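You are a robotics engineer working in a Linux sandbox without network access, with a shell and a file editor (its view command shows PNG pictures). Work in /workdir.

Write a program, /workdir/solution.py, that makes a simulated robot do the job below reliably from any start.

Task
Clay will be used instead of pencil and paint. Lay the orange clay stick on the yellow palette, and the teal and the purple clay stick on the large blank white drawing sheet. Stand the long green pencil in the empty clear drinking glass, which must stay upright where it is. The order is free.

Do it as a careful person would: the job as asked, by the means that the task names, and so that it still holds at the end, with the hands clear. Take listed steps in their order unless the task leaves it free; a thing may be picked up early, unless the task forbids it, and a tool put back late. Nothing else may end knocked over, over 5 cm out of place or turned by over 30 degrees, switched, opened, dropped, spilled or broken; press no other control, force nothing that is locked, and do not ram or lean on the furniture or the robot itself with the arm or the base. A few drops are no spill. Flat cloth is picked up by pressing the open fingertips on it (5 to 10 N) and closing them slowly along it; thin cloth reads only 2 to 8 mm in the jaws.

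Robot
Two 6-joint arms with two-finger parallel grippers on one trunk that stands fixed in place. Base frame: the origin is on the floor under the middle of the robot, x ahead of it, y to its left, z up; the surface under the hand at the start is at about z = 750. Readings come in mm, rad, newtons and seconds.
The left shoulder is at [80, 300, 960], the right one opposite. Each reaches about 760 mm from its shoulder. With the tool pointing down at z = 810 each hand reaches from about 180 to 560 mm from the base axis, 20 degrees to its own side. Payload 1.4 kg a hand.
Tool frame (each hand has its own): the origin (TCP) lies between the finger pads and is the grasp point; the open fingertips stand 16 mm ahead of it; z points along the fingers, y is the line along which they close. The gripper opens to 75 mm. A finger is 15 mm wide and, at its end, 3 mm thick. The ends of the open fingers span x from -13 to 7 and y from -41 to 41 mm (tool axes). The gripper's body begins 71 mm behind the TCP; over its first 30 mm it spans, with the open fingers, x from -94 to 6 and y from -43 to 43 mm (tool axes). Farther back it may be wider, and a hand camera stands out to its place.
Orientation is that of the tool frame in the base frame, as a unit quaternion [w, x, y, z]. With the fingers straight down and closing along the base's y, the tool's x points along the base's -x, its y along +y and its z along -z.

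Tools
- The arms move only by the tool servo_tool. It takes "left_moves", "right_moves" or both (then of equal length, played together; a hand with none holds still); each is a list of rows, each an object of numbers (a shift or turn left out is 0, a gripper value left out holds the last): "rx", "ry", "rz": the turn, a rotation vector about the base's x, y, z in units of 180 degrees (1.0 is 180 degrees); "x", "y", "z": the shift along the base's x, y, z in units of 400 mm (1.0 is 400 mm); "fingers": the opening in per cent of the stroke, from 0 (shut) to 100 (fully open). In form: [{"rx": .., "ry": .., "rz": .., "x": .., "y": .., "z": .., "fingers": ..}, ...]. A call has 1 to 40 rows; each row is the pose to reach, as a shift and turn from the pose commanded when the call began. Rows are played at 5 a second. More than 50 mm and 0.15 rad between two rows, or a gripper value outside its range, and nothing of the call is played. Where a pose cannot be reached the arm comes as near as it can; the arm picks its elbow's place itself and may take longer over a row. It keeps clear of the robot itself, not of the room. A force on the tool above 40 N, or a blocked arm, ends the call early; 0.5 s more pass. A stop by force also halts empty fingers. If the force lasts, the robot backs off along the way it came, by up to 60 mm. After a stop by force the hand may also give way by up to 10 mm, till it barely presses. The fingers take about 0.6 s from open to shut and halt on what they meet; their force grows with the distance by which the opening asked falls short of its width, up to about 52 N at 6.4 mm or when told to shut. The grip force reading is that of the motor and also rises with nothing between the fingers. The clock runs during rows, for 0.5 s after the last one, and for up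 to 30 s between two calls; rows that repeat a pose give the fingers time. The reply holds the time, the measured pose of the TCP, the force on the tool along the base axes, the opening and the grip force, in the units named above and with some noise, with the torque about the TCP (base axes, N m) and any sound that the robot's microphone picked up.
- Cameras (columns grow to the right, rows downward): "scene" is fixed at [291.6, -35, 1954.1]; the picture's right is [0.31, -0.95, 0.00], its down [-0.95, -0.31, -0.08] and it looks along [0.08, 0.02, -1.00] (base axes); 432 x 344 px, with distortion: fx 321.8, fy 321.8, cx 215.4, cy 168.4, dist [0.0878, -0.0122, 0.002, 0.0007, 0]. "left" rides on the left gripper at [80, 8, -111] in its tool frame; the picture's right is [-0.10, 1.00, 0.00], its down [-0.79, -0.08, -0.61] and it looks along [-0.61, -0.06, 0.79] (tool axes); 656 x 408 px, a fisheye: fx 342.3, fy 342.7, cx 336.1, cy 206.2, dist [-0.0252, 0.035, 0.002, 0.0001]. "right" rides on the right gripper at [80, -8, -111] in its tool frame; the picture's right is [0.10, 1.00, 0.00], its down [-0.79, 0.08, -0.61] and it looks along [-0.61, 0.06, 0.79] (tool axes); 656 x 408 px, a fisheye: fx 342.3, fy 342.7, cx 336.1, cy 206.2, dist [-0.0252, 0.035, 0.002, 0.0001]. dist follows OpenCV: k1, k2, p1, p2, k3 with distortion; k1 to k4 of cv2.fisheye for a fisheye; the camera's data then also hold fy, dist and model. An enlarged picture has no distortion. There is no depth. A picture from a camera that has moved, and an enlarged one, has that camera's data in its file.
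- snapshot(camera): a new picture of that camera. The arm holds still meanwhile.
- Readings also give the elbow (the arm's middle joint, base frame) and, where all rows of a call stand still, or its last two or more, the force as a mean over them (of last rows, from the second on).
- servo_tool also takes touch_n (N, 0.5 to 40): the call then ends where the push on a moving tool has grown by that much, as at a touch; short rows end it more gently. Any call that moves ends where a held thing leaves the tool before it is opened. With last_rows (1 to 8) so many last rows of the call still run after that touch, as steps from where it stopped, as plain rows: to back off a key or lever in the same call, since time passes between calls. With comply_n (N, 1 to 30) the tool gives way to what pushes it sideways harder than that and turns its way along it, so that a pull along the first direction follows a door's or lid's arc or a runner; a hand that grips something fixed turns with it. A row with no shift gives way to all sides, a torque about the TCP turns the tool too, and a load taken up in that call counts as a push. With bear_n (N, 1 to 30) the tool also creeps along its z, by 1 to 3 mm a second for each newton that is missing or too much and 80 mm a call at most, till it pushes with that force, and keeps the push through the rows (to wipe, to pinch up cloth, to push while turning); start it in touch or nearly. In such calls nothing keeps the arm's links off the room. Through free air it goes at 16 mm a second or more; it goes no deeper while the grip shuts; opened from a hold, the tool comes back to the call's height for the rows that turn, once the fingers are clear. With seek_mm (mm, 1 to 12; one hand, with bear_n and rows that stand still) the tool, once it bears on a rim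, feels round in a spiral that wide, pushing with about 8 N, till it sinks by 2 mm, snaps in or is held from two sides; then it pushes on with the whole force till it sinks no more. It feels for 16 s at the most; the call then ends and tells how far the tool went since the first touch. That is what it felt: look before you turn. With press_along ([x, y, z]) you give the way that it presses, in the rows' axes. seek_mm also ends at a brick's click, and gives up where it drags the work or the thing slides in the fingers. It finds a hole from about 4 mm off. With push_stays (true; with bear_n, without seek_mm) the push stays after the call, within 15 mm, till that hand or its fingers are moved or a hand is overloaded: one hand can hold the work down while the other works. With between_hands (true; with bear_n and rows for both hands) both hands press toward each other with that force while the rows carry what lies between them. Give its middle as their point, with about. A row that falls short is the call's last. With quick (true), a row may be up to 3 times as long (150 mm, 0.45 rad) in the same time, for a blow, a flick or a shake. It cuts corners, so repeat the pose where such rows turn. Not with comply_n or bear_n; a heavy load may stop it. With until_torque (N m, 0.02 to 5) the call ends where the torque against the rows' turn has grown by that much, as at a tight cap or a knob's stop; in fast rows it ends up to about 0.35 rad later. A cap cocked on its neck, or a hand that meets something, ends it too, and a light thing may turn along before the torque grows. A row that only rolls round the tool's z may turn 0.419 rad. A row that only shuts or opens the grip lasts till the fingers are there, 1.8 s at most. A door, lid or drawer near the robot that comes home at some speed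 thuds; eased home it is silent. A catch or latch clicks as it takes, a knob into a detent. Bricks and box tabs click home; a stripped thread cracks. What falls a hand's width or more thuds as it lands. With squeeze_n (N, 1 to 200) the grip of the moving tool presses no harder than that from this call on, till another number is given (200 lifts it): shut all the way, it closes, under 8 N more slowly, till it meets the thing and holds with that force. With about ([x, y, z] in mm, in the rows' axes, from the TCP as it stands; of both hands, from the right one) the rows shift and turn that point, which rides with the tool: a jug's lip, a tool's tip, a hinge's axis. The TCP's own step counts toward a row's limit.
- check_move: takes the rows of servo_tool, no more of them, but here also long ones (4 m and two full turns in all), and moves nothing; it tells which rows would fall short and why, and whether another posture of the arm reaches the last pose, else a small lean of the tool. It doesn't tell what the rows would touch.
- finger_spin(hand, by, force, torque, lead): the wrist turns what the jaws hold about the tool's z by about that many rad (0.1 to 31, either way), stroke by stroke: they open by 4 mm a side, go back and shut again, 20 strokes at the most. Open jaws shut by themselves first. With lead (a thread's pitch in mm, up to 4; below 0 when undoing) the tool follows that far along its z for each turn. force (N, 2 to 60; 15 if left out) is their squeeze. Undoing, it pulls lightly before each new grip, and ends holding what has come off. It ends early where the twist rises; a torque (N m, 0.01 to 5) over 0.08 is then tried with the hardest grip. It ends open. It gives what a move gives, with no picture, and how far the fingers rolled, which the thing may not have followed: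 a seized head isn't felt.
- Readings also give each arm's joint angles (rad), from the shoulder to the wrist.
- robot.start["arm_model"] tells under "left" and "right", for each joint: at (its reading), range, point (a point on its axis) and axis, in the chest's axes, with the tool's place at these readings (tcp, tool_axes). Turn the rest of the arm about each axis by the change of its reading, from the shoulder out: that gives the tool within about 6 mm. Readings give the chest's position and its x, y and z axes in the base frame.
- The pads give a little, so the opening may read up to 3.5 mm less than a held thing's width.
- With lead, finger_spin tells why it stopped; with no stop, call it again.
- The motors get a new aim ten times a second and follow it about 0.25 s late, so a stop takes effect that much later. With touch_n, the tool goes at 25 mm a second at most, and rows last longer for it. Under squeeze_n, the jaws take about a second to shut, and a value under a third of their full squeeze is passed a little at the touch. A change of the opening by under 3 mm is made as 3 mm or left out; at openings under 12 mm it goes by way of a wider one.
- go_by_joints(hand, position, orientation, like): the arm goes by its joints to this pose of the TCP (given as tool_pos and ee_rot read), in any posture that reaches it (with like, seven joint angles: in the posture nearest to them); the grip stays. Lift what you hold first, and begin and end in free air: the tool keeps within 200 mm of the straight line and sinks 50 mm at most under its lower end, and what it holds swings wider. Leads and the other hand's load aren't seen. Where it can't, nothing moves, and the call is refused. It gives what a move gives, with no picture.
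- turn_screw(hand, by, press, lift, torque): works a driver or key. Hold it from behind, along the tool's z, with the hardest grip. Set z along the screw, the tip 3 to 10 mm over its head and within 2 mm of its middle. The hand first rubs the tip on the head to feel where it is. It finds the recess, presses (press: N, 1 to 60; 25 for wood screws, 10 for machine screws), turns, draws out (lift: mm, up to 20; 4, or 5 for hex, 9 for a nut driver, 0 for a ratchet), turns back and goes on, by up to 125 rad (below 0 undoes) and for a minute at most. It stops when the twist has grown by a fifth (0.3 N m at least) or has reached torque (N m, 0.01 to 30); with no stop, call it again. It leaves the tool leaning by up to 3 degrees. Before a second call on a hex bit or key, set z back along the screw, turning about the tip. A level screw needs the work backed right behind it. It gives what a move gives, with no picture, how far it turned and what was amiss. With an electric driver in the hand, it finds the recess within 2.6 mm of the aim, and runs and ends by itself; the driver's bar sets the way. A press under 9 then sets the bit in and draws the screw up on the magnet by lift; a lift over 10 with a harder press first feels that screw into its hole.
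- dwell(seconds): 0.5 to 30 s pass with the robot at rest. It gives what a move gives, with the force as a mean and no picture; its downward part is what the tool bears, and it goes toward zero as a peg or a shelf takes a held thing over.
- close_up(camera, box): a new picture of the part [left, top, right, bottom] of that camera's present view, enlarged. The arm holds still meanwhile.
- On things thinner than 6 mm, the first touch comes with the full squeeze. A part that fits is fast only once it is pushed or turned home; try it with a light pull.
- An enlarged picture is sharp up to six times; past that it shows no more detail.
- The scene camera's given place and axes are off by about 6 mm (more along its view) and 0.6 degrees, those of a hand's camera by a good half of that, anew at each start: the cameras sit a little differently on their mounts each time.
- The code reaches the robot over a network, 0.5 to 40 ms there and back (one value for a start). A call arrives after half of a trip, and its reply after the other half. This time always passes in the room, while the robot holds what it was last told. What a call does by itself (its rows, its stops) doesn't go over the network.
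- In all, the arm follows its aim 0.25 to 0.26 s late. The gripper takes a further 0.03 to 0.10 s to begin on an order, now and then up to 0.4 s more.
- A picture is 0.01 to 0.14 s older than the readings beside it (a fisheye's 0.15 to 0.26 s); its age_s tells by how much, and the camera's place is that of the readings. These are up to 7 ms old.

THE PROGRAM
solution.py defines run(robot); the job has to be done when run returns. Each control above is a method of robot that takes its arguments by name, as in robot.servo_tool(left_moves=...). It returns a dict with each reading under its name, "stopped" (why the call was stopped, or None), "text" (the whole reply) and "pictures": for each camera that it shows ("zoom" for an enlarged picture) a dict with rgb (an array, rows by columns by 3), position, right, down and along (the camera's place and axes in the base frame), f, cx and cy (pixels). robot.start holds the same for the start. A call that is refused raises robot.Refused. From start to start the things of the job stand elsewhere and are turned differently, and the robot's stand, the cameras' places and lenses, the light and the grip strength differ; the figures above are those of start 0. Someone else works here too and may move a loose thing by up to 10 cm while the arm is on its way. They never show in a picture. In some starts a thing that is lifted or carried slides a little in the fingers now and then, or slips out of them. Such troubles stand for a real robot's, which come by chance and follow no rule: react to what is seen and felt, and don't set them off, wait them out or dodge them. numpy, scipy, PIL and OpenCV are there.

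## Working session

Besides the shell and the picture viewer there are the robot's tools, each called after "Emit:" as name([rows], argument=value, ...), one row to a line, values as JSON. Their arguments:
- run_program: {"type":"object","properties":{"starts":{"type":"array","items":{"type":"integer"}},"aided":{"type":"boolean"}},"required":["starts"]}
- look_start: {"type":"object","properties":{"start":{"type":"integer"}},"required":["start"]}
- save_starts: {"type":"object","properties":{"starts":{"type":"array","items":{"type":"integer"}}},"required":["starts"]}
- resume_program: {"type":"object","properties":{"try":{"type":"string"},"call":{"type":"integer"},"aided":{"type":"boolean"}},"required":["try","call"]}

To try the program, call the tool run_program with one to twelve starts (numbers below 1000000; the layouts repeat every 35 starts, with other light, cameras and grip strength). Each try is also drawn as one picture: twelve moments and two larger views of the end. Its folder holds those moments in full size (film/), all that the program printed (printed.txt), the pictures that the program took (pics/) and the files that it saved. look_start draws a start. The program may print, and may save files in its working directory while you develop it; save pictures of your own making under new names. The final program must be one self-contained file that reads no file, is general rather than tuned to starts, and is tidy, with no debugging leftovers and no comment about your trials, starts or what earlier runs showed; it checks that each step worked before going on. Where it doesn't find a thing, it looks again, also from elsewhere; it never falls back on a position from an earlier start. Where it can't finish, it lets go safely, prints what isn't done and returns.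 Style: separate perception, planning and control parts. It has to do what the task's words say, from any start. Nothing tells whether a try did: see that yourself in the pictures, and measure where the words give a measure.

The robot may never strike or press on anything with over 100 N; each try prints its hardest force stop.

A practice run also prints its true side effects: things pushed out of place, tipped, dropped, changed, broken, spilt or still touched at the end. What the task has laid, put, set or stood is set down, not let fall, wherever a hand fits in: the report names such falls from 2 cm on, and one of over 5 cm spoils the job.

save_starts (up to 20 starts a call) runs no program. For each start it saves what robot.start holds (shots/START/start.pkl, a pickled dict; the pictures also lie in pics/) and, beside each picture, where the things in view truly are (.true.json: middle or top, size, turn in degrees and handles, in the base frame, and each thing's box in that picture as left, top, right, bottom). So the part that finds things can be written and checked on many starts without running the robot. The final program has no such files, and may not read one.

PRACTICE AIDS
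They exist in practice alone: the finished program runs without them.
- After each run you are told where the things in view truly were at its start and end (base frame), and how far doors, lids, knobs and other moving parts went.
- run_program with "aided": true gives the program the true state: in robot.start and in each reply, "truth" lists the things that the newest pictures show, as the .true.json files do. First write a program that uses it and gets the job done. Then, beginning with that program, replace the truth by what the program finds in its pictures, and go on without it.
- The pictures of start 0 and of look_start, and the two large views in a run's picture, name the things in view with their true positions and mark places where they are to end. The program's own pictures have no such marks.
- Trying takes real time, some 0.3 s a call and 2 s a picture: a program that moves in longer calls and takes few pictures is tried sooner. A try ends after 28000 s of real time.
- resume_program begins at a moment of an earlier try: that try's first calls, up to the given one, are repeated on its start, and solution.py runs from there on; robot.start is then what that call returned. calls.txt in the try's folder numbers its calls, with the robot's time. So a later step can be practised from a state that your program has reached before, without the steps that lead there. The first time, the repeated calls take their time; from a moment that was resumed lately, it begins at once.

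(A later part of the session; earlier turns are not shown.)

```bash
cd /workdir && cat src/40_task.py
```

```text
# ---------------------------------------------------------------- the job

NAMES = {"orange": "orange clay stick", "teal": "teal clay stick", "purple": "purple clay stick", "green": "pencil"}
MOST_ROUNDS, MOST_SEARCHES, MOST_DELIVERIES = 20, 2, 3


class Job:
    """Looks, picks the next thing, brings it to its goal, and looks again, till all is seen to be done."""

    def __init__(self, robot):
        self.link = Link(robot)
        self.hands = {name: Hand(self.link, name) for name in HANDS}
        self.eyes = Eyes(robot, list(self.hands.values()))
        self.scene = Scene()
        self.table = None
        self.pick = None
        self.sightings = {}
        self.to_redo = set()
        self.attempts = Counter()
        self.searches = self.deliveries = 0

    def planner(self, hand):
        other, = (other for other in self.hands.values() if other is not hand)
        return Planner(hand.arm, other.balls(HAND_HULL), self.eyes.overview.position, self.scene)

    def travel(self, hand, *goals):
        """Go to the first of the poses to which a clear way leads, and tell which one that is."""
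        for index, goal in enumerate(goals):
            legs = self.planner(hand).route(hand.pose, goal, hand.outline, 4.0 if hand.load else 0.0)
            if legs:
                hand.travel(legs)
                return index
        raise Trouble("there is no clear way")

    # Looking

    def stand_clear(self, points):
        """Park the arms where they hide few of the points."""
        for hand in self.hands.values():
            hand.travel(self.planner(hand).way_to_park(hand.pose, points, hand.outline))

    def survey(self):
        """Look at the places of the things, and at the whole table if that does not show them all."""
        table, rims = (TopView(*WORKSPACE, z, 1.25) for z in (TABLE_Z + STICK_SIZE[2] / 2, TABLE_Z + GLASS_HEIGHT))
        everywhere = self.eyes.workspace()
        known = everywhere[self.scene.covers(everywhere)]
        for wanted in (known, everywhere) if len(known) > 3 else (everywhere,):
            for _ in range(3):
                wanted = wanted[~table.sees(wanted)]
                if len(wanted) < 3:
                    break
                self.stand_clear(wanted)
                for picture in self.eyes.close_ups(wanted):
                    table.add(picture)
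                    rims.add(picture)
                if table.sees(wanted).sum() < 3:
                    break
            scene = Scene.read(table, rims, self.eyes.overview.position, self.scene)
            if scene.complete or self.holder():
                break
        self.scene, self.table = scene.filled_in(self.scene, self.sightings), table
        if "sheet" not in scene.areas and not self.holder():
            self.search_for_sheet()

    def overlook(self, point, earlier):
        """A top view round that point by a hand's camera, fitted to the survey; its pose joins the earlier ones."""
        goals = [(self.planner(hand).lookout(point, earlier), hand) for hand in self.hands.values()]
        for goal, hand in sorted((pair for pair in goals if pair[0]), key=lambda pair: pair[0].cost):
            legs = self.planner(hand).route(hand.pose, goal.pose, hand.outline)
            if legs:
                hand.travel(legs)
                earlier.append(goal.pose)
                view = fitted_view(self.eyes.from_hand(hand), self.table, point)
                self.stand_clear(self.scene.landmarks())
                return view
        return None

    def search_for_sheet(self):
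        """In bright light only the hands' cameras tell the sheet from the table. Each look asks for less."""
        expected, earlier = self.scene.likely_sheet(self.table), []
        for least_score in (0.19, 0.15, 0.11) + (() if "sheet" in self.scene.areas else (0.0,)):
            view = self.overlook(expected, earlier)
            sheet = view and find_sheet(view, self.table, expected, least_score, play=3)
            if sheet:
                self.scene = self.scene.with_areas(sheet=sheet)
                return

    def search_for_bar(self, colour):
        """Look over the table with the hands' cameras, first where the scene camera shows nothing."""
        x, y = combinations([200.0, 380.0, 560.0], np.linspace(-400, 560, 5))
        points = np.stack([x, y, np.full_like(x, TABLE_Z)], -1)
        hidden = self.table.points(~self.table.seen)[::200]
        for point in sorted(points, key=lambda point: -(norm(hidden - point) < 150).sum()):
            view = self.overlook(point, [])
            bar = view and find_bar(view, colour, 0.4)
            if bar and norm(bar.centre - point) < 260:
                self.sightings[colour] = bar
                return
        raise Trouble(f"the {NAMES[colour]} is not to be seen")

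    def sight(self, hand, pick, search=False):
        """The pick, moved to where the hand's camera shows its bar; None if it does not."""
        picture, size = self.eyes.from_hand(hand), pick.bar.size
        bar = replace(pick.bar, centre=pick.bar.centre * LEVEL + (pick.surface + size[2] / 2) * UP)
        if search:
            found = find_bar(TopView.around(bar.centre, 150, 0.8, picture), pick.colour, 0.2) or bar
            bar = replace(found.facing(bar.axis), size=size)
        bar = fit_outline(picture, pick.colour, bar, pick.grip.slide)
        return bar and replace(pick, bar=bar, surface=bar.centre[2] - size[2] / 2)

    def check_glass(self):
        """Make sure, as far as the arms leave it in view, that the glass is still where the plans have it."""
        glass = self.scene.glass
        if not glass:
            return
        view = TopView.around(glass.rim, 150, 1.0, self.eyes.close_up(glass.rim, 4))
        found = find_glass(view)
        if norm(found.foot - glass.foot) > 12 if found else view.sees(glass.rim_points()).mean() > 0.9:
            raise Trouble("the glass is not where it was")

    def recalibrate(self, shift):
        self.eyes.shift = self.eyes.shift + shift * LEVEL
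        self.scene = self.scene.shifted(shift * LEVEL)

    # Picking

    def undone(self):
        return [colour for colour in GOALS if colour in self.to_redo or not self.scene.is_done(colour)]

    def holder(self):
        return next((hand for hand in self.hands.values() if hand.load), None)

    def handicap(self, pick):
        """The pencil comes last, as it makes the glass a bigger obstacle; what has failed often is put off too."""
        tries = [sum(count for kind, count in self.attempts.items() if kind[:n] == pick.kind[:n]) for n in (1, 2, 3)]
        return 35.0 * (pick.colour == "green") + np.maximum(np.array(tries) - [2, 2, 1], 0) @ [2.0, 2.0, 3.0]

    def choose(self):
        best = None
        for colour, hand in product(self.undone(), self.hands.values()):
            if colour in self.scene.bars and self.scene.has_goal(colour):
                best = self.planner(hand).best_pick(colour, self.handicap, best.cost if best else np.inf) or best
        return best

    def approach(self, hand, pick):
        """Hover over the bar and see it from there. A great difference may be a move or an error of the cameras."""
        hand.set_opening(pick.opening + 20)
        for _ in range(3):
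            self.travel(hand, hover(pick.pose, HIGH_HOVER))
            seen = self.sight(hand, pick, search=True)
            self.sightings.pop(pick.colour, None)
            if not seen:
                break
            shift = (seen.pose.p - pick.pose.p) * LEVEL
            tolerance = np.clip(pick.clearance - 12, 10, 20 if self.eyes.shift.any() else 30)
            if norm(shift) < tolerance and seen.bar.axis @ pick.bar.axis > np.cos(0.2):
                self.check_glass()
                return seen
            self.sightings[pick.colour], before = seen.bar, self.scene
            self.survey()
            if norm(shift) > 55 or not self.scene.agrees_with(before):
                break
            self.recalibrate(shift)
            pick = replace(pick, bar=seen.bar)
        raise Trouble(f"things round the {NAMES[pick.colour]} are not where they were")

    def straddle(self, hand, pick):
        """Bring the open fingers down on both sides of the bar; the result has the height at which they touched."""
        hand.set_opening(pick.opening)
        for _ in range(4):
            hand.settle(hover(pick.pose, LOW_HOVER), 4)
            aimed, pick = pick, self.sight(hand, pick)
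            if not pick or norm(pick.pose.p - aimed.pose.p) > 28:
                raise Trouble(f"the {NAMES[aimed.colour]} has moved")
            felt = replace(pick, surface=pick.surface + hand.touch_down(pick.pose, FIRM_TOUCH))
            pick = self.sight(hand, felt) or felt
            if pick.is_met_at(hand.pose):
                return replace(pick.taken_at(hand.pose), surface=felt.surface)
        raise Trouble(f"the fingers do not get round the {NAMES[pick.colour]}")

    def fetch(self, planned):
        hand = self.hands[planned.hand]
        self.attempts[planned.kind] += 1
        self.pick = pick = self.straddle(hand, self.approach(hand, planned))
        surveyed = self.scene.bars[pick.colour].facing(pick.bar.axis)
        self.recalibrate(pick.bar.at(pick.grip.slide) - surveyed.at(pick.grip.slide))
        if pick.grip.roll:
            rise = (pick.opening - pick.bar.size[1]) / 2 * abs(pick.grip.roll)
            hand.shift(-(rise + (4.0 if pick.colour == "green" else 0.0)) * UP)
        elif pick.colour != "green":
            hand.rise_to(pick.pose.p[2] + 1)
        hand.grip(pick.grip.load(pick.bar.size))
        hand.lift()

    # Putting down

    def set_down(self, hand, pose):
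        hand.touch_down(pose, LIGHT_TOUCH)
        hand.set_opening(hand.gap + 18)
        hand.lift()

    def lay_stick(self, hand):
        goal = GOALS[self.pick.colour]
        spot = self.planner(hand).spot(self.pick, self.scene.areas[goal])
        if not spot:
            raise Trouble(f"no spot on the {goal} is within reach")
        self.travel(hand, spot.pose.shifted((CARRY_HEIGHT - 8) * UP))
        stick = hand.load.in_base(spot.pose)
        view = TopView.around(stick.centre, 70, 1.0, self.eyes.from_hand(hand))
        if not is_free(view, stick, self.pick.colour):
            raise Trouble(f"the spot on the {goal} has changed")
        self.check_glass()
        self.set_down(hand, spot.pose)

    def measure_pencil(self, hand):
        """Correct the held pencil's direction and the glass's place by one picture that shows both."""
        glass, pencil = self.scene.glass, hand.load.in_base(hand.pose)
        picture = self.eyes.close_up(glass.rim, 5)
        view = TopView.around(glass.rim, 110, 0.8, picture)
        found = find_glass(view, 0.45)
        if norm(found.foot - glass.foot) > 10 if found else view.sees(glass.rim_points()).mean() > 0.5:
            raise Trouble("the glass is not where it was")
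        end = find_pencil_end(picture, pencil)
        if end is None:
            raise Trouble("the pencil's low end is not to be seen")
        held_at = pencil.at(-abs(self.pick.grip.slide))
        axis = unit(end - held_at)
        hand.load = Bar(held_at + axis * abs(self.pick.grip.slide), axis, pencil.size).in_tool(hand.pose)
        self.scene = replace(self.scene, glass=found or glass)

    def aim_pencil(self, hand):
        """Bring the pencil's low end over the middle of the glass; the result is the way into it."""
        ways = [way for _, way in self.planner(hand).insertions(hand.load)[:60:15]]
        self.check_glass()
        way = ways[self.travel(hand, *(way.pose(hand.load, self.scene.glass, 0.0).shifted(ARRIVAL) for way in ways))]
        for _ in range(5):
            hand.settle(way.pose(hand.load, self.scene.glass, 0.0), 4)
            self.measure_pencil(hand)
            if norm((hand.load.in_base(hand.pose).at(PENCIL_SIZE[0] / 2) - self.scene.glass.rim) * LEVEL) < 8.5:
                return way
        raise Trouble("the pencil does not come to rest over the glass")

    def stand_pencil(self, hand):
        way = self.aim_pencil(hand)
        *steps, seated = (way.pose(hand.load, self.scene.glass, share) for share in (0.0, 0.35, 0.7, 1.0))
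        try:
            for step in steps:
                hand.settle(step, 5)
            if hand.touch_down(seated, LIGHT_TOUCH) > 25:
                raise Trouble("the pencil does not reach the bottom of the glass")
        except Trouble:
            self.drop_lost_load(hand)
            hand.follow(Pose.joined(steps[0], *(step for step in steps if step.p[2] > hand.pose.p[2]))[::-1], FINE_STEP)
            raise
        hand.set_opening(PENCIL_RELEASE)
        self.scene = replace(self.scene, pencil_stands=True)
        hand.follow(withdrawn(hand.pose), FINE_STEP)
        if not shows_pencil_in(self.eyes.from_hand(hand), self.scene.glass):
            self.to_redo.add("green")
            raise Trouble("the pencil is not to be seen in the glass")

    # The whole

    def raise_hands(self):
        for hand in self.hands.values():
            hand.follow(hand.pose.shifted(max(PARK_HEIGHT - hand.pose.p[2], 0) * UP))

    def drop_lost_load(self, hand):
        """What has slipped is to be put down anew. A lost pencil may be in the glass till it is seen to lie."""
        if hand.load and not hand.holds(hand.load):
            hand.load = None
            self.to_redo.add(self.pick.colour)
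            if self.pick.colour == "green":
                self.scene = replace(self.scene, pencil_stands=True)

    def recover(self):
        """After trouble, find out what the fingers still hold, and bring the hands off the table."""
        if self.holder():
            self.link.wait(1.5)
        for hand in self.hands.values():
            self.drop_lost_load(hand)
            if hand.pose.p[2] < TABLE_Z + CARRY_HEIGHT:
                if not hand.load:
                    hand.set_opening(hand.gap + 12)
                hand.lift()

    def put_back(self, hand):
        """Lay what is held where it was taken, but with the fingers square to the table."""
        pose = replace(self.pick, grip=replace(self.pick.grip, roll=0.0)).pose
        self.travel(hand, pose.shifted(CARRY_HEIGHT * UP))
        self.set_down(hand, pose)

    def advance(self):
        """Bring one thing to its goal; False if there is no way to begin."""
        if not self.holder():
            pick = self.choose()
            missing = [colour for colour in self.undone() if colour not in self.scene.bars]
            if missing and self.searches < MOST_SEARCHES and (not pick or pick.colour == "green"):
                self.searches += 1
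                self.search_for_bar(missing[0])
                return True
            if not pick:
                return False
            self.deliveries = 0
            self.fetch(pick)
        self.deliveries += 1
        if self.deliveries > MOST_DELIVERIES:
            self.put_back(self.holder())
        else:
            (self.stand_pencil if self.pick.colour == "green" else self.lay_stick)(self.holder())
        self.to_redo.discard(self.pick.colour)
        return True

    def work(self):
        idle = 0
        for _ in range(MOST_ROUNDS):
            try:
                self.recover()
                self.survey()
                if not self.holder() and not self.undone():
                    return
                idle = 0 if self.advance() else idle + 1
                if idle > 1:
                    return
            except Trouble as trouble:
                print(f"Looking again, as {trouble}.")

    def wind_up(self):
        """Put back what is still held, take the hands away, and tell what is not done."""
        try:
            self.recover()
            if self.holder():
                self.put_back(self.holder())
            self.stand_clear(self.scene.landmarks())
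        except Trouble as trouble:
            print(f"Could not clear away, as {trouble}.")
        for colour in self.undone():
            print(f"Not done: the {NAMES[colour]} has not been seen at the {GOALS[colour]}.")


def run(robot):
    job = Job(robot)
    job.raise_hands()
    job.work()
    job.wind_up()
```

```bash
cd /workdir && sed -n 1,330p src/10_perception.py
```

```text
# ---------------------------------------------------------------- perception

# Lowest and highest hue in degrees, and lowest saturation, once the table is made white.
COLOURS = {"orange": (10, 42, 0.5), "teal": (160, 200, 0.38), "purple": (248, 295, 0.3),
           "green": (105, 160, 0.3), "upright green": (78, 160, 0.22), "yellow": (48, 75, 0.35)}
SHEET_SLOPE = 0.002
CLEAR_EDGES = 0.27
WORKSPACE = np.array([[100.0, -600.0, TABLE_Z], [860.0, 760.0, TABLE_Z]])


class Picture:
    """A white-balanced camera picture with its geometry and a mask of what the robot itself hides."""

    def __init__(self, data, shift=0.0):
        self.position = np.array(data["position"], float) + shift
        self.axes = np.array([data["right"], data["down"], data["along"]], float)
        self.focal = np.array([data["f"], data.get("fy", data["f"])])
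        self.middle = np.array([data["cx"], data["cy"]])
        self.fisheye = data.get("model") == "fisheye"
        self.dist = np.array(data.get("dist", np.zeros(5)), float)
        rgb = np.asarray(data["rgb"], np.float32)
        lightness = rgb.min(2)
        white = np.median(rgb[lightness >= np.percentile(lightness, 75)], 0)
        self.rgb = rgb / np.maximum(white, 1)
        self.size = np.array(rgb.shape[1::-1])
        self.hidden = np.zeros(rgb.shape[:2], np.uint8)

    def project(self, points):
        local = (points - self.position) @ self.axes.T
        k = self.dist
        if self.fisheye:
            angle = np.arctan2(norm(local[..., :2]), local[..., 2])[..., None]
            flat = unit(local[..., :2]) * angle * np.polyval([*k[::-1], 1], angle ** 2)
        else:
            flat = local[..., :2] / np.maximum(local[..., 2:], 1e-3)
            square = np.minimum((flat ** 2).sum(-1, keepdims=True), 2.0)
            skew = k[[3, 2]]
            flat = flat * (np.polyval([k[4], k[1], k[0], 1], square) + 2 * (flat @ skew)[..., None]) + square * skew
        return np.clip(self.middle + self.focal * flat, -1e4, 1e4)

    def shows(self, points, border=0):
        pixels = self.project(points)
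        return ((pixels >= border) & (pixels <= self.size - 1 - border)).all(-1)

    def box_at(self, pixel, zoom):
        """The part of the picture round that pixel, as close_up takes it."""
        size = self.size / zoom
        low = np.clip(pixel - size / 2, 0, self.size - size)
        return [int(v) for v in (*low, *(low + size))]

    def hide_balls(self, centres, radii):
        sizes = radii * self.focal[0] / np.maximum((centres - self.position) @ self.axes[2], 50)
        for pixel, size in zip(self.project(centres), sizes):
            cv2.circle(self.hidden, (int(pixel[0]), int(pixel[1])), int(size), 1, -1)

    def outline(self, points):
        hull = cv2.convexHull(self.project(points).astype(np.int32))
        return cv2.fillConvexPoly(np.zeros_like(self.hidden), hull, 1)

    def hide_gripper(self, parts):
        """Hide the dark pixels on and near the given convex parts."""
        near = cv2.dilate(np.max([self.outline(part) for part in parts], 0), np.ones((31, 31), np.uint8))
        smooth = cv2.blur(self.rgb, (3, 3))
        dark = (smooth.max(2) < 0.6) & (np.ptp(smooth, axis=2) < 0.14)
        self.hidden |= cv2.dilate(near & dark, np.ones((5, 5), np.uint8))


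def colour_mask(rgb, colour, sheen=0.0):
    """Where the picture has that colour, which a sheen may have made paler by the given share."""
    low, high, saturation = COLOURS[colour]
    hue, sat, value = cv2.split(cv2.cvtColor(rgb, cv2.COLOR_RGB2HSV))
    return (hue > low) & (hue < high) & (sat > saturation * (1 - sheen)) & (value > 0.25)


def disc(radius):
    return cv2.getStructuringElement(cv2.MORPH_ELLIPSE, (2 * int(round(radius)) + 1,) * 2)


def blank_mask(rgb):
    """Where the surface is as white as the table or the sheet."""
    smooth = cv2.blur(rgb, (3, 3))
    return (smooth.min(2) > 0.72) & (np.ptp(smooth, axis=2) < 0.12)


def pale_mask(rgb):
    """Where the surface is white, or white in a shadow."""
    return (rgb.min(2) > 0.35) & (np.ptp(rgb, axis=2) < 0.2)


def largest_patch(mask):
    labels, _ = ndimage.label(mask)
    return labels == 1 + np.bincount(labels.ravel(), minlength=2)[1:].argmax()


def peak(scores):
    return np.array(np.unravel_index(scores.argmax(), scores.shape))


def onto_plane(camera, points, z):
    """Where the camera's rays through the points meet a level plane."""
    return camera + (points - camera) * (z - camera[2]) / (points[..., 2:] - camera[2])


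class TopView:
    """A level plane seen from above, pieced together from pictures."""

    def __init__(self, low, high, z, step):
        self.grid, self.step = Grid(np.array([low[0], low[1], z], float), step), step
        self.shape = tuple(np.ceil((np.array(high[:2]) - low[:2]) / step).astype(int))
        self.rgb = np.ones(self.shape + (3,), np.float32)
        self.slope = np.zeros(self.shape + (2,), np.float32)
        self.weight = np.zeros(self.shape, np.float32)

    @classmethod
    def around(cls, point, half, step, picture):
        view = cls(point - half, point + half, point[2], step)
        view.add(picture)
        return view

    @property
    def seen(self):
        return self.weight > 0

    def sees(self, points):
        return self.grid.sample(self.seen, points)

    def points(self, mask):
        return self.grid.point(np.argwhere(mask))

    def within(self, radius, point):
        return norm((self.grid.cells(self.shape) - point) * LEVEL) < radius

    def mask(self, colour, sheen=0.0):
        return colour_mask(self.rgb, colour, sheen) & self.seen

    def add(self, picture):
        """Take over the cells that lie nearer to the middle of this picture than of the earlier ones."""
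        cells = self.grid.cells(self.shape)
        shown = 8 * np.argwhere(picture.shows(cells[::8, ::8]))
        if not len(shown):
            return
        window = tuple(slice(max(low - 8, 0), high + 9) for low, high in zip(shown.min(0), shown.max(0)))
        pixels = picture.project(cells[window]).astype(np.float32)
        rgb = cv2.remap(picture.rgb, pixels, None, cv2.INTER_LINEAR, borderMode=cv2.BORDER_REPLICATE)
        clear = cv2.remap(1 - picture.hidden, pixels, None, cv2.INTER_NEAREST) > 0
        inside = np.minimum(pixels, picture.size - 1 - pixels).min(-1)
        weight = np.minimum(cv2.distanceTransform(clear.astype(np.uint8), cv2.DIST_L2, 3), inside - 1)
        better = weight > self.weight[window]
        self.rgb[window][better], self.weight[window][better] = rgb[better], weight[better]
        self.slope[window][better] = self._faint_slope(rgb, weight > 0)[better]

    def _faint_slope(self, rgb, valid):
        """The relative change of brightness per mm on white surfaces, zero elsewhere."""
        light = cv2.GaussianBlur(np.log(rgb[..., :2].mean(2) + 0.01), (0, 0), 2.0 / self.step)
        plain = cv2.erode((blank_mask(rgb) & valid).astype(np.uint8), disc(6 / self.step))
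        return np.stack(np.gradient(light, self.step), -1) * plain[..., None]


def bar_kernel(length, width, angle, step):
    """Weights for the inside of a turned rectangle and for a band round it."""
    half = int((length / 2 + 12) / step)
    offsets = Grid(-half * step * LEVEL, step).cells((2 * half + 1,) * 2)
    distance = Bar(np.zeros(3), heading(angle), (length, width)).distance(offsets)
    return [(part / part.sum()).astype(np.float32) for part in (distance <= 0, (distance > 4) & (distance < 10))]


def match_bar(mask, seen, length, width, angle, step):
    """Score and cell of the rectangle that the mask fills best and overflows least, also where the view ends."""
    def mean(layer, kernel):
        return cv2.filter2D(layer.astype(np.float32), -1, kernel, borderType=cv2.BORDER_CONSTANT)

    inside, band = bar_kernel(length, width, angle, step)
    score = (mean(mask - 0.5 * (seen & ~mask), inside) - 1.5 * mean(mask, band)
             - 0.8 * np.maximum(mean(seen, inside - band), 0))
    return score.max(), peak(score)


def main_axis(points):
    return np.linalg.eigh(np.cov(points.T))[1][:, -1]


def coloured_length(size):
    return PENCIL_GREEN if size == PENCIL_SIZE else size[0]


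def find_bar(view, colour, least_score=0.5, sheen=0.25):
    """The stick of that colour, lying flat or on edge, or the pencil for green."""
    sizes = [PENCIL_SIZE] if colour == "green" else [STICK_SIZE, STICK_ON_EDGE]
    length, mask = coloured_length(sizes[0]), view.mask(colour, sheen)
    ground = (pale_mask(view.rgb) | view.mask("yellow")) & view.seen
    labels, _ = ndimage.label(cv2.dilate(mask.astype(np.uint8), disc(2 / view.step)))
    best, pad = (least_score, None), int(0.6 * length / view.step)
    for label, box in enumerate(ndimage.find_objects(labels), 1):
        cells = np.argwhere((labels[box] == label) & mask[box])
        if not 0.2 < len(cells) * view.step ** 2 / (length * sizes[0][1]) < 5:
            continue
        window = tuple(slice(max(side.start - pad, 0), side.stop + pad) for side in box)
        around = cv2.dilate((labels[window] == label).astype(np.uint8), disc(10 / view.step)) > mask[window]
        if colour == "orange" and ground[window][around].mean() < 0.3:
            continue
        angles = azimuth_of(main_axis(cells)) + np.radians([0, 1.5, -1.5, 4, -4, 8, -8, 15, -15, 25, -25, 40, -40])
        for size, angle in product(sizes, angles):
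            score, cell = match_bar(mask[window], view.seen[window], length, size[1], angle, view.step)
            if score > best[0]:
                best = (score, Bar(view.grid.point(cell + [side.start for side in window]), heading(angle), size))
    return best[1] and fit_bar(view, view.points(mask), best[1])


def fit_bar(view, points, rough):
    """The bar that fits the coloured points, placed by its visible ends."""
    length = coloured_length(rough.size)
    points = points[replace(rough, size=(1.1 * length, rough.size[1])).distance(points) < 5]
    centre, axis = points.mean(0), main_axis(points)
    ends = [centre + sign * axis * np.percentile(sign * (points - centre) @ axis, 99.5) for sign in (1, -1)]
    ends = [end for end in ends if view.sees(end + 6 * unit(end - centre))]
    if ends:
        centre = np.mean([end - unit(end - centre) * length / 2 for end in ends], 0)
    return Bar(centre, axis, rough.size)


def coloured_corners(bar):
    """Points on the edges of the bar's coloured part; the pencil is round, the sticks' edges are blunt."""
    angles = (np.arange(8) + 0.5) * np.pi / 4
    section = np.clip(heading(angles)[:, :2] * (1.05 if bar.size == PENCIL_SIZE else 2.2), -1, 1) * bar.size[1:] / 2
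    across = unit(np.cross(UP, bar.axis))
    rings = bar.at(np.linspace(-0.5, 0.5, 5) * coloured_length(bar.size))
    return (rings[:, None] + section @ [across, np.cross(bar.axis, across)]).reshape(-1, 3)


def patch_extent(picture, colour, expected):
    """Directions, how far the coloured patch near the expected outline reaches in them, and where it is cut off."""
    near = cv2.dilate(expected, disc(30)) > picture.hidden
    mask = colour_mask(cv2.blur(picture.rgb, (3, 3)), colour, sheen=0.55 if colour == "green" else 0.3) & near
    labels, count = ndimage.label(cv2.morphologyEx(mask.astype(np.uint8), cv2.MORPH_OPEN, disc(1)))
    votes = np.bincount(labels.ravel(), cv2.blur(expected.astype(np.float32), (31, 31)).ravel() + 0.01)
    pixels = np.argwhere(labels == 1 + votes[1:].argmax())[:, ::-1] if count else []
    if len(pixels) < 0.2 * (expected > picture.hidden).sum() + 30:
        return None
    corners = cv2.approxPolyDP(cv2.convexHull(pixels.astype(np.int32)), 1.0, True)[:, 0]
    sides = np.roll(corners, -1, 0) - corners
    long = norm(sides) > 25
    all_round = heading(np.arange(24) * np.pi / 12)[:, :2]
    directions = np.vstack([all_round, unit(sides[long] @ [[0, -1], [1, 0]])])
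    touched = np.vstack([pixels[(pixels @ all_round.T).argmax(0)], (corners + sides // 2)[long]])
    room = cv2.distanceTransform(np.pad(near, 1).astype(np.uint8), cv2.DIST_L2, 3)[1:-1, 1:-1]
    return directions, (pixels @ directions.T).max(0) + 0.5, room[touched[:, 1], touched[:, 0]] < 4


def fit_outline(picture, colour, bar, along):
    """The bar as a hand's camera shows it from close by, or None if no patch near the given bar has its outline.

    The hand's true tilt and height are not well known, so the bar may lie higher and aslant to that camera.
    The result is levelled about the point that lies so far along its axis.
    """
    extent = patch_extent(picture, colour, picture.outline(coloured_corners(bar)))
    if not extent:
        return None
    directions, reach, cut_off = extent
    spread = np.array([25.0, 25.0, 5.0, 0.3, 0.06, 1.0])

    def changed(shift, yaw, slope):
        axis = unit(heading(azimuth_of(bar.axis) + yaw) + slope * UP)
        return Bar(bar.at(along) + shift - along * axis, axis, bar.size)

    def misses(values):
        *shift, yaw, slope, blur = values * spread
        excess = (picture.project(coloured_corners(changed(shift, yaw, slope))) @ directions.T).max(0) + blur - reach
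        return np.r_[np.where(cut_off, np.minimum(excess, 0), excess) / 2.5, values]

    best = least_squares(misses, np.zeros(len(spread)), loss="soft_l1", f_scale=1.5)
    *shift, yaw, _, _ = best.x * spread
    return changed(shift, yaw, 0.0) if (best.fun ** 2).sum() < 45 else None


def find_pencil_end(picture, pencil):
    """The lower end of the green of a pencil that is held roughly as given, its axis pointing down."""
    expected = pencil.at(PENCIL_GREEN / 2)
    view = TopView.around(expected, 110, 0.7, picture)
    mask = view.mask("upright green")
    shaft = onto_plane(picture.position, pencil.at(np.linspace(-0.5, 0.5, 12) * PENCIL_GREEN), expected[2])
    labels, count = ndimage.label(cv2.dilate(mask.astype(np.uint8), disc(1.5 / view.step)))
    blobs = [view.points((labels == label) & mask) for label in range(1, count + 1)]
    blobs = [blob for blob in blobs if len(blob) * view.step ** 2 > 30]
    if not blobs:
        return None
    blob = min(blobs, key=lambda points: norm(points[:, None] - shaft).min(1).mean() - np.sqrt(len(points)) * view.step)
    along = (blob - shaft[0]) @ unit(blob.mean(0) - shaft[0] + shaft[-1] - shaft[0])
    end = blob[along > np.percentile(along, 99) - 0.8 * PENCIL_SIZE[1]].mean(0)
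    return end if norm(end - expected) < 60 else None


def pencil_stands_in(view, glass):
    """Whether green leans over the glass's rim, and reaches no farther out than a pencil that stands in it."""
    mask = view.mask("upright green")
    labels, _ = ndimage.label(cv2.dilate(mask.astype(np.uint8), disc(5 / view.step)))
    touching = np.unique(view.grid.sample(labels, glass.rim_points(64)))
    distances = norm(view.points(mask & np.isin(labels, touching[touching > 0])) - glass.rim)
    return len(distances) * view.step ** 2 > 60 and distances.max() < 3 * glass.radius


def shows_pencil_in(picture, glass):
    """Whether a hand's camera sees green where a pencil that stands in the glass would be."""
    room = glass.with_pencil.rim_points()
    region = picture.outline(np.vstack([room, glass.rim_points() - glass.height * UP])) > picture.hidden
    return (colour_mask(cv2.blur(picture.rgb, (3, 3)), "upright green") & region).sum() > 150


def is_free(view, stick, colour):
    """Whether the surface round the place meant for a held stick looks like its goal: yellow, or white."""
    held = cv2.dilate(view.mask(colour).astype(np.uint8), disc(4 / view.step)) > 0
    near = (stick.distance(view.grid.cells(view.shape)) < 20) & view.seen & ~held
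    fitting = view.mask("yellow") if GOALS[colour] == "palette" else pale_mask(view.rgb)
    return (near & ~fitting).sum() <= 0.15 * near.sum()


def area_of(view, mask, z):
    mask = np.pad(mask > 0, 1)
    depth = (ndimage.distance_transform_edt(mask) - ndimage.distance_transform_edt(~mask))[1:-1, 1:-1]
    return Area(Grid(view.grid.corner * LEVEL + z * UP, view.step), depth * view.step)


def find_palette(view):
    yellow = cv2.morphologyEx(view.mask("yellow").astype(np.uint8), cv2.MORPH_CLOSE, disc(3 / view.step))
    closed = cv2.morphologyEx(largest_patch(yellow).astype(np.uint8), cv2.MORPH_CLOSE, disc(13 / view.step))
    palette = area_of(view, ndimage.binary_fill_holes(closed), TABLE_Z + PALETTE_HEIGHT)
    return palette if palette.depth.max() > 55 else None
```

```bash
cd /workdir && sed -n 330,600p src/10_perception.py; cat dev/build.sh dev/tr.py dev/ed.py; ls; ls runs* | tail -30
```

```text
def wide_parts(mask, radius):
    """The parts of the mask that a disc of so many cells fits into, with their corners."""
    opened = cv2.morphologyEx(mask.astype(np.uint8), cv2.MORPH_OPEN, disc(radius))
    return mask & (cv2.dilate(opened, disc(0.7 * radius)) > 0)


def find_clutter(view):
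    """Low things that a fingertip should not come down on: whatever is large, and dark or of a warm colour."""
    dark, warm = view.rgb.max(2) < 0.5, view.rgb[..., 0] - view.rgb[..., 2] > 0.25
    clutter = wide_parts(dark & view.seen, 8 / view.step) | wide_parts(warm & view.seen, 14 / view.step)
    return area_of(view, clutter, TABLE_Z)


def bare_table(view):
    """Where the table top or the sheet shows: the largest even white surface."""
    even = blank_mask(view.rgb) & view.seen & (norm(view.slope) < 6 * SHEET_SLOPE)
    return largest_patch(cv2.morphologyEx(even.astype(np.uint8), cv2.MORPH_OPEN, disc(12 / view.step)))


def widest_blank(view, among):
    """The middle of the widest bare part of the table that is not far from the given point."""
    depth = area_of(view, bare_table(view), TABLE_Z).depth * view.within(380, among)
    return view.points(depth >= depth.max() - 8).mean(0) * LEVEL + TABLE_Z * UP


def offset_between(view, reference, point):
    """The shift that lays the coloured and the dark things round that point onto those of the reference."""
    def contrast(top, wanted):
        marks = np.clip(np.ptp(top.rgb, axis=2), 0.15, 0.45) + np.clip(0.5 - top.rgb.max(2), 0, 0.3)
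        fine, coarse = (cv2.GaussianBlur(marks, (0, 0), size / top.step) for size in (3, 15))
        return (fine - coarse) * cv2.erode((top.seen & wanted).astype(np.uint8), disc(12 / top.step))

    most = int(55 / view.step)
    match = cv2.matchTemplate(np.pad(contrast(reference, True), most), contrast(view, view.within(300, point)),
                              cv2.TM_CCORR)
    return np.r_[peak(match) - most, 0] * view.step * (match.max() > 0)


def fitted_view(picture, table, point):
    """The top view by a hand's camera, whose place is corrected so that it agrees with the table's round the point."""
    rough, view = (TopView(*WORKSPACE, table.grid.corner[2], table.step) for _ in range(2))
    rough.add(picture)
    picture.position = picture.position + offset_between(rough, table, point)
    view.add(picture)
    return view


def edge_pair(slope, length, width, play):
    """How well a rising and a falling edge show, so many rows before and after each cell."""
    slope = cv2.blur(np.clip(slope / SHEET_SLOPE, -1, 1), (2 * width, 2))
    for sign in (1, -1):
        beside = np.maximum(np.roll(sign * slope, 3, 0), np.roll(sign * slope, -3, 0))
        ridges = np.maximum(sign * slope - np.maximum(beside, 0), 0)
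        yield np.roll(cv2.dilate(ridges, np.ones((2 * play + 1, 1))), sign * length, 0)


def sheet_scores(slope, taken, doubt, angle, step, play):
    """For sheets turned by the angle: how well the edges stand out, on a grid turned likewise, and its mapping."""
    side = int(np.hypot(*taken.shape))
    along, across = heading(angle)[:2], heading(angle + np.pi / 2)[:2]
    mapping = np.column_stack([along, across, (np.array(taken.shape) - 1) / 2 - (along + across) * (side - 1) / 2])

    def turned(layer, outside=0.0):
        return cv2.warpAffine(layer.astype(np.float32), mapping[::-1][:, [1, 0, 2]], (side, side),
                              flags=cv2.INTER_LINEAR | cv2.WARP_INVERSE_MAP, borderValue=outside)

    length, width = (int(round(size / step / 2)) for size in SHEET_SIZE)
    edges = np.stack([*edge_pair(turned(slope @ along), length, width, play),
                      *(edge.T for edge in edge_pair(turned(slope @ across).T, width, length, play))])
    overlap = np.maximum(cv2.blur(turned(taken), (2 * width, 2 * length)) - 0.02, 0)
    return (edges.sum(0) - 0.7 * edges.max(0)) / 3.3 - 2 * overlap - turned(doubt, outside=1.0), mapping


def find_sheet(view, table, expected, least_score, play=0):
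    """The rectangle of the sheet's size that is brighter than its surround in the view, and bare in the table's.

    Each edge may be off by so many cells of play.
    """
    grid = Grid(view.grid.corner * LEVEL + TABLE_Z * UP, 2 * view.step)
    slope = cv2.blur(view.slope, (3, 3))[::2, ::2]
    taken = area_of(table, table.seen & ~bare_table(table), TABLE_Z).depth[::2, ::2] > 10
    points = grid.cells(taken.shape)
    doubt = 0.1 * np.minimum(norm(points - expected) / 200, 1) ** 2
    best = (least_score, None)
    for angle in np.radians(np.arange(0, 180, 1.5)):
        scores, mapping = sheet_scores(slope, taken, doubt, angle, grid.step, play)
        if scores.max() > best[0]:
            best = (scores.max(), Bar(grid.point(mapping @ [*peak(scores), 1]), heading(angle), SHEET_SIZE))
    return best[1] and Area(grid, -best[1].distance(points))


def find_glass(view, least_score=0.55):
    """The glass, whose rim shows as a thin dark ring in a top view at the rim's height."""
    light = view.rgb.mean(2)
    around = cv2.morphologyEx(light, cv2.MORPH_CLOSE, disc(3.5 / view.step))
    line = np.clip((1 - light / np.maximum(around, 0.4)) / 0.25, 0, 1) * view.seen
    half = int((GLASS_RADIUS + 12) / view.step)
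    radii = np.hypot(*np.mgrid[-half:half + 1, -half:half + 1]) * view.step
    best = (least_score, None)
    for radius in GLASS_RADIUS + np.array([-3.0, -2.0, -1.0, 0.0, 1.0]):
        ring = np.clip(1.2 - abs(radii - radius) / max(view.step, 1.0), 0, 1).astype(np.float32)
        beside = (abs(abs(radii - radius) - 6) < 2).astype(np.float32)
        score = cv2.filter2D(line, -1, ring / ring.sum() - beside / beside.sum(), borderType=cv2.BORDER_CONSTANT)
        score /= np.maximum(cv2.filter2D(view.seen.astype(np.float32), -1, ring / ring.sum()), 0.5)
        rim = view.grid.point(peak(score))
        if score.max() > best[0]:
            best = (score.max(), Vessel(rim - GLASS_HEIGHT * UP, GLASS_RADIUS, GLASS_HEIGHT, GLASS_TAPER))
    return best[1]


def find_jugs(view, camera):
    """Things of bluish glass. Their outline is centred on the point at half their height."""
    red, green, blue = cv2.split(cv2.GaussianBlur(view.rgb, (0, 0), 2 / view.step))
    tinted = (green > 1.035 * red) & (blue > 1.035 * red) & (red > 0.7 * green) & (red > 0.35) & view.seen
    solid = ndimage.binary_fill_holes(cv2.morphologyEx(tinted.astype(np.uint8), cv2.MORPH_CLOSE, disc(5 / view.step)))
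    labels, count = ndimage.label(cv2.morphologyEx(solid.astype(np.uint8), cv2.MORPH_OPEN, disc(22 / view.step)))
    middles = [onto_plane(camera, view.points(labels == label).mean(0), TABLE_Z + JUG_HEIGHT / 2)
               for label in range(1, count + 1)]
    return [Vessel(middle - JUG_HEIGHT / 2 * UP, JUG_RADIUS + JUG_HANDLE, JUG_HEIGHT) for middle in middles]


@dataclass(frozen=True)
class Scene:
    """What is known of the table. Bars go by their colour; things that were not found are left out."""
    bars: dict = field(default_factory=dict)
    areas: dict = field(default_factory=dict)
    glass: Vessel = None
    jugs: tuple = ()
    clutter: Area = None
    pencil_stands: bool = False

    @classmethod
    def read(cls, table, rims, camera, earlier):
        """From top views at the heights of the bars and of the glass's rim.

        From above, a standing pencil may show end-on or as long as a lying one; so what is known of it counts too.
        """
        glass, bars = find_glass(rims), {colour: find_bar(table, colour) for colour in GOALS}
        stands = earlier.pencil_stands and (not bars["green"] or pencil_stands_in(rims, glass or earlier.glass))
        if stands:
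            del bars["green"]
        scene = cls({colour: bar for colour, bar in bars.items() if bar}, {}, glass,
                    find_jugs(table, camera), find_clutter(table), stands)
        expected = replace(scene, areas=earlier.areas).likely_sheet(table)
        return scene.with_areas(palette=find_palette(table), sheet=find_sheet(table, table, expected, CLEAR_EDGES))

    def with_areas(self, **areas):
        return replace(self, areas={**self.areas, **{name: area for name, area in areas.items() if area}})

    def likely_sheet(self, table):
        if "sheet" in self.areas:
            return self.areas["sheet"].middle
        return widest_blank(table, np.mean(self.landmarks() if self.bars else WORKSPACE, 0))

    @property
    def complete(self):
        return self.glass and "palette" in self.areas and len(self.bars) + self.pencil_stands == len(GOALS)

    def filled_in(self, earlier, sightings):
        """With the goals and vessels of an earlier look, and bars seen by a hand, where none were found."""
        return replace(self, bars={**sightings, **self.bars}, areas={**earlier.areas, **self.areas},
                       glass=self.glass or earlier.glass, jugs=self.jugs or earlier.jugs)

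    def agrees_with(self, other):
        """Whether the bars and the glass that both scenes know of are at the same places."""
        pairs = [(bar.points(), other.bars[colour].facing(bar.axis).points())
                 for colour, bar in self.bars.items() if colour in other.bars]
        pairs += [(self.glass.foot, other.glass.foot)] if self.glass and other.glass else []
        return all(np.max(norm(mine - theirs)) < 6 for mine, theirs in pairs)

    def covers(self, points):
        """Which of the points lie on or close to a thing of the job."""
        gaps = [bar.distance(points) - 25 for bar in self.bars.values()]
        gaps += [-area.margin(points) - 10 for area in self.areas.values()]
        gaps += [vessel.distance(points) - 50 for vessel in self.vessels()]
        return np.min([np.ones(len(points)), *gaps], 0) < 0

    def landmarks(self):
        points = [bar.centre for bar in self.bars.values()] + [area.middle for area in self.areas.values()]
        return np.reshape(points + ([self.glass.foot] if self.glass else []), (-1, 3))

    def vessels(self):
        """The tall things, the glass with room for a pencil that leans out of it."""
        if not self.glass:
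            return self.jugs
        return [*self.jugs, self.glass] + [self.glass.with_pencil] * self.pencil_stands

    def has_goal(self, colour):
        return bool(self.glass) if colour == "green" else GOALS[colour] in self.areas

    def is_done(self, colour):
        if colour == "green":
            return self.pencil_stands
        if colour not in self.bars or not self.has_goal(colour):
            return False
        return self.areas[GOALS[colour]].margin(self.bars[colour].points()).min() > STICK_SIZE[1] / 2

    def gap_to_others(self, points, colour):
        """The level distance from the other bars and from low clutter."""
        gaps = [bar.distance(points) for other, bar in self.bars.items() if other != colour]
        return np.min([-self.clutter.margin(points), *gaps], 0)

    def shifted(self, shift):
        return Scene({colour: bar.shifted(shift) for colour, bar in self.bars.items()},
                     {name: area.shifted(shift) for name, area in self.areas.items()},
                     self.glass and self.glass.shifted(shift), [jug.shifted(shift) for jug in self.jugs],
                     self.clutter.shifted(shift), self.pencil_stands)


class Eyes:
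    """Takes the pictures. The scene camera's given place is corrected by a shift that the hands' cameras reveal."""

    def __init__(self, robot, hands):
        self.robot, self.hands, self.shift = robot, hands, np.zeros(3)

    @property
    def overview(self):
        return Picture(self.robot.start["pictures"]["scene"], self.shift)

    def workspace(self):
        """Points on the table that the hands may reach and the scene camera can show."""
        x, y = combinations(np.arange(WORKSPACE[0][0] + 90, WORKSPACE[1][0] - 80, 30.0),
                            np.arange(WORKSPACE[0][1] + 60, WORKSPACE[1][1] - 60, 30.0))
        points, overview = np.stack([x, y, np.full_like(x, TABLE_Z)], -1), self.overview
        behind_plate = box_distance(onto_plane(overview.position, points, PLATE[1, 2]), PLATE) < 12
        return points[overview.shows(points, border=4) & ~behind_plate]

    def _enlarge(self, pixel, zoom):
        reply = self.robot.close_up(camera="scene", box=self.overview.box_at(pixel, zoom))
        picture = Picture(reply["pictures"]["zoom"], self.shift)
        picture.hidden |= picture.outline(np.array(list(product(*(PLATE + [[-5], [5]]).T))))
        return picture

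    def _without_arms(self, picture, margin):
        for hand in self.hands:
            centres, radii = hand.balls(hand.arm.hand_balls(hand.gap))
            picture.hide_balls(centres, radii + margin)
        return picture

    def close_up(self, point, zoom):
        return self._without_arms(self._enlarge(self.overview.project(point), zoom), 8)

    def close_ups(self, points):
        """Enlarged parts of the scene camera's view that together show the points."""
        overview = self.overview
        middles = np.stack(combinations(*[[0.2, 0.5, 0.8]] * 2), -1) * overview.size
        needed = np.unique(norm((overview.project(points)[:, None] - middles) / overview.size).argmin(1))
        return [self._without_arms(self._enlarge(middle, 2.5), 14) for middle in middles[needed]]

    def from_hand(self, hand):
        picture = Picture(self.robot.snapshot(camera=hand.name)["pictures"][hand.name])
        fingers = hand.arm.finger_points(hand.gap)
        picture.hide_gripper([hand.pose.p + finger @ hand.pose.R.T for finger in fingers])
        return picture
#!/bin/sh
cd /workdir; cat src/*.py > solution.py; [ "$1" = dev ] && cat dev/hook.py >> solution.py; python -c "import solution" && wc -l solution.py; rm -rf __pycache__
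import sys,re,glob
d=sorted(glob.glob('runs/*'+sys.argv[1]))[-1]; a,b=(int(sys.argv[2]),int(sys.argv[3])) if len(sys.argv)>3 else (0,9999); dots=len(sys.argv)>4
for l in open(d+'/trace.txt'):
    l=l.rstrip()
    m=re.match(r'\s*(\d+) ',l)
    if m and not a<=int(m[1])<=b: continue
    if not dots and re.match(r'\s*\d+ +(\.\(|settle|open|rise|check_glass\(\) = $|stand_clear|fetch|set_down)',l): continue
    l=re.sub(r'sight\(\w+, Pick\(.*?surf([\d.]+)\)\) = Pick\(.*?(Bar.*?\].*?\]).*',r'sight@\1 = \2',l)
    print(l.replace(', ',',')[:200])
def sub(f,*pairs):
    f='/workdir/src/'+f; s=open(f).read()
    for a,b in pairs:
        assert a in s,a
        s=s.replace(a,b)
    open(f,'w').write(s)
def cut(f,a,b,new):
    f='/workdir/src/'+f; s=open(f).read(); i=s.index(a); j=s.index(b,i) if b else len(s); open(f,'w').write(s[:i]+new+s[j:])
dev
pics
runs
shots
solution.py
src
start0
viz
010_start69
010_start71
010_start75
010_start94
011_start104
011_start106
011_start57
011_start70
011_start72
011_start76
011_start91
011_start96
012_start101
012_start102
012_start107
012_start139
012_start84
012_start86
012_start89
012_start90
012_start92
012_start93
013_start112
013_start118
013_start125
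013_start131
013_start136
013_start137
013_start141
013_start79
```

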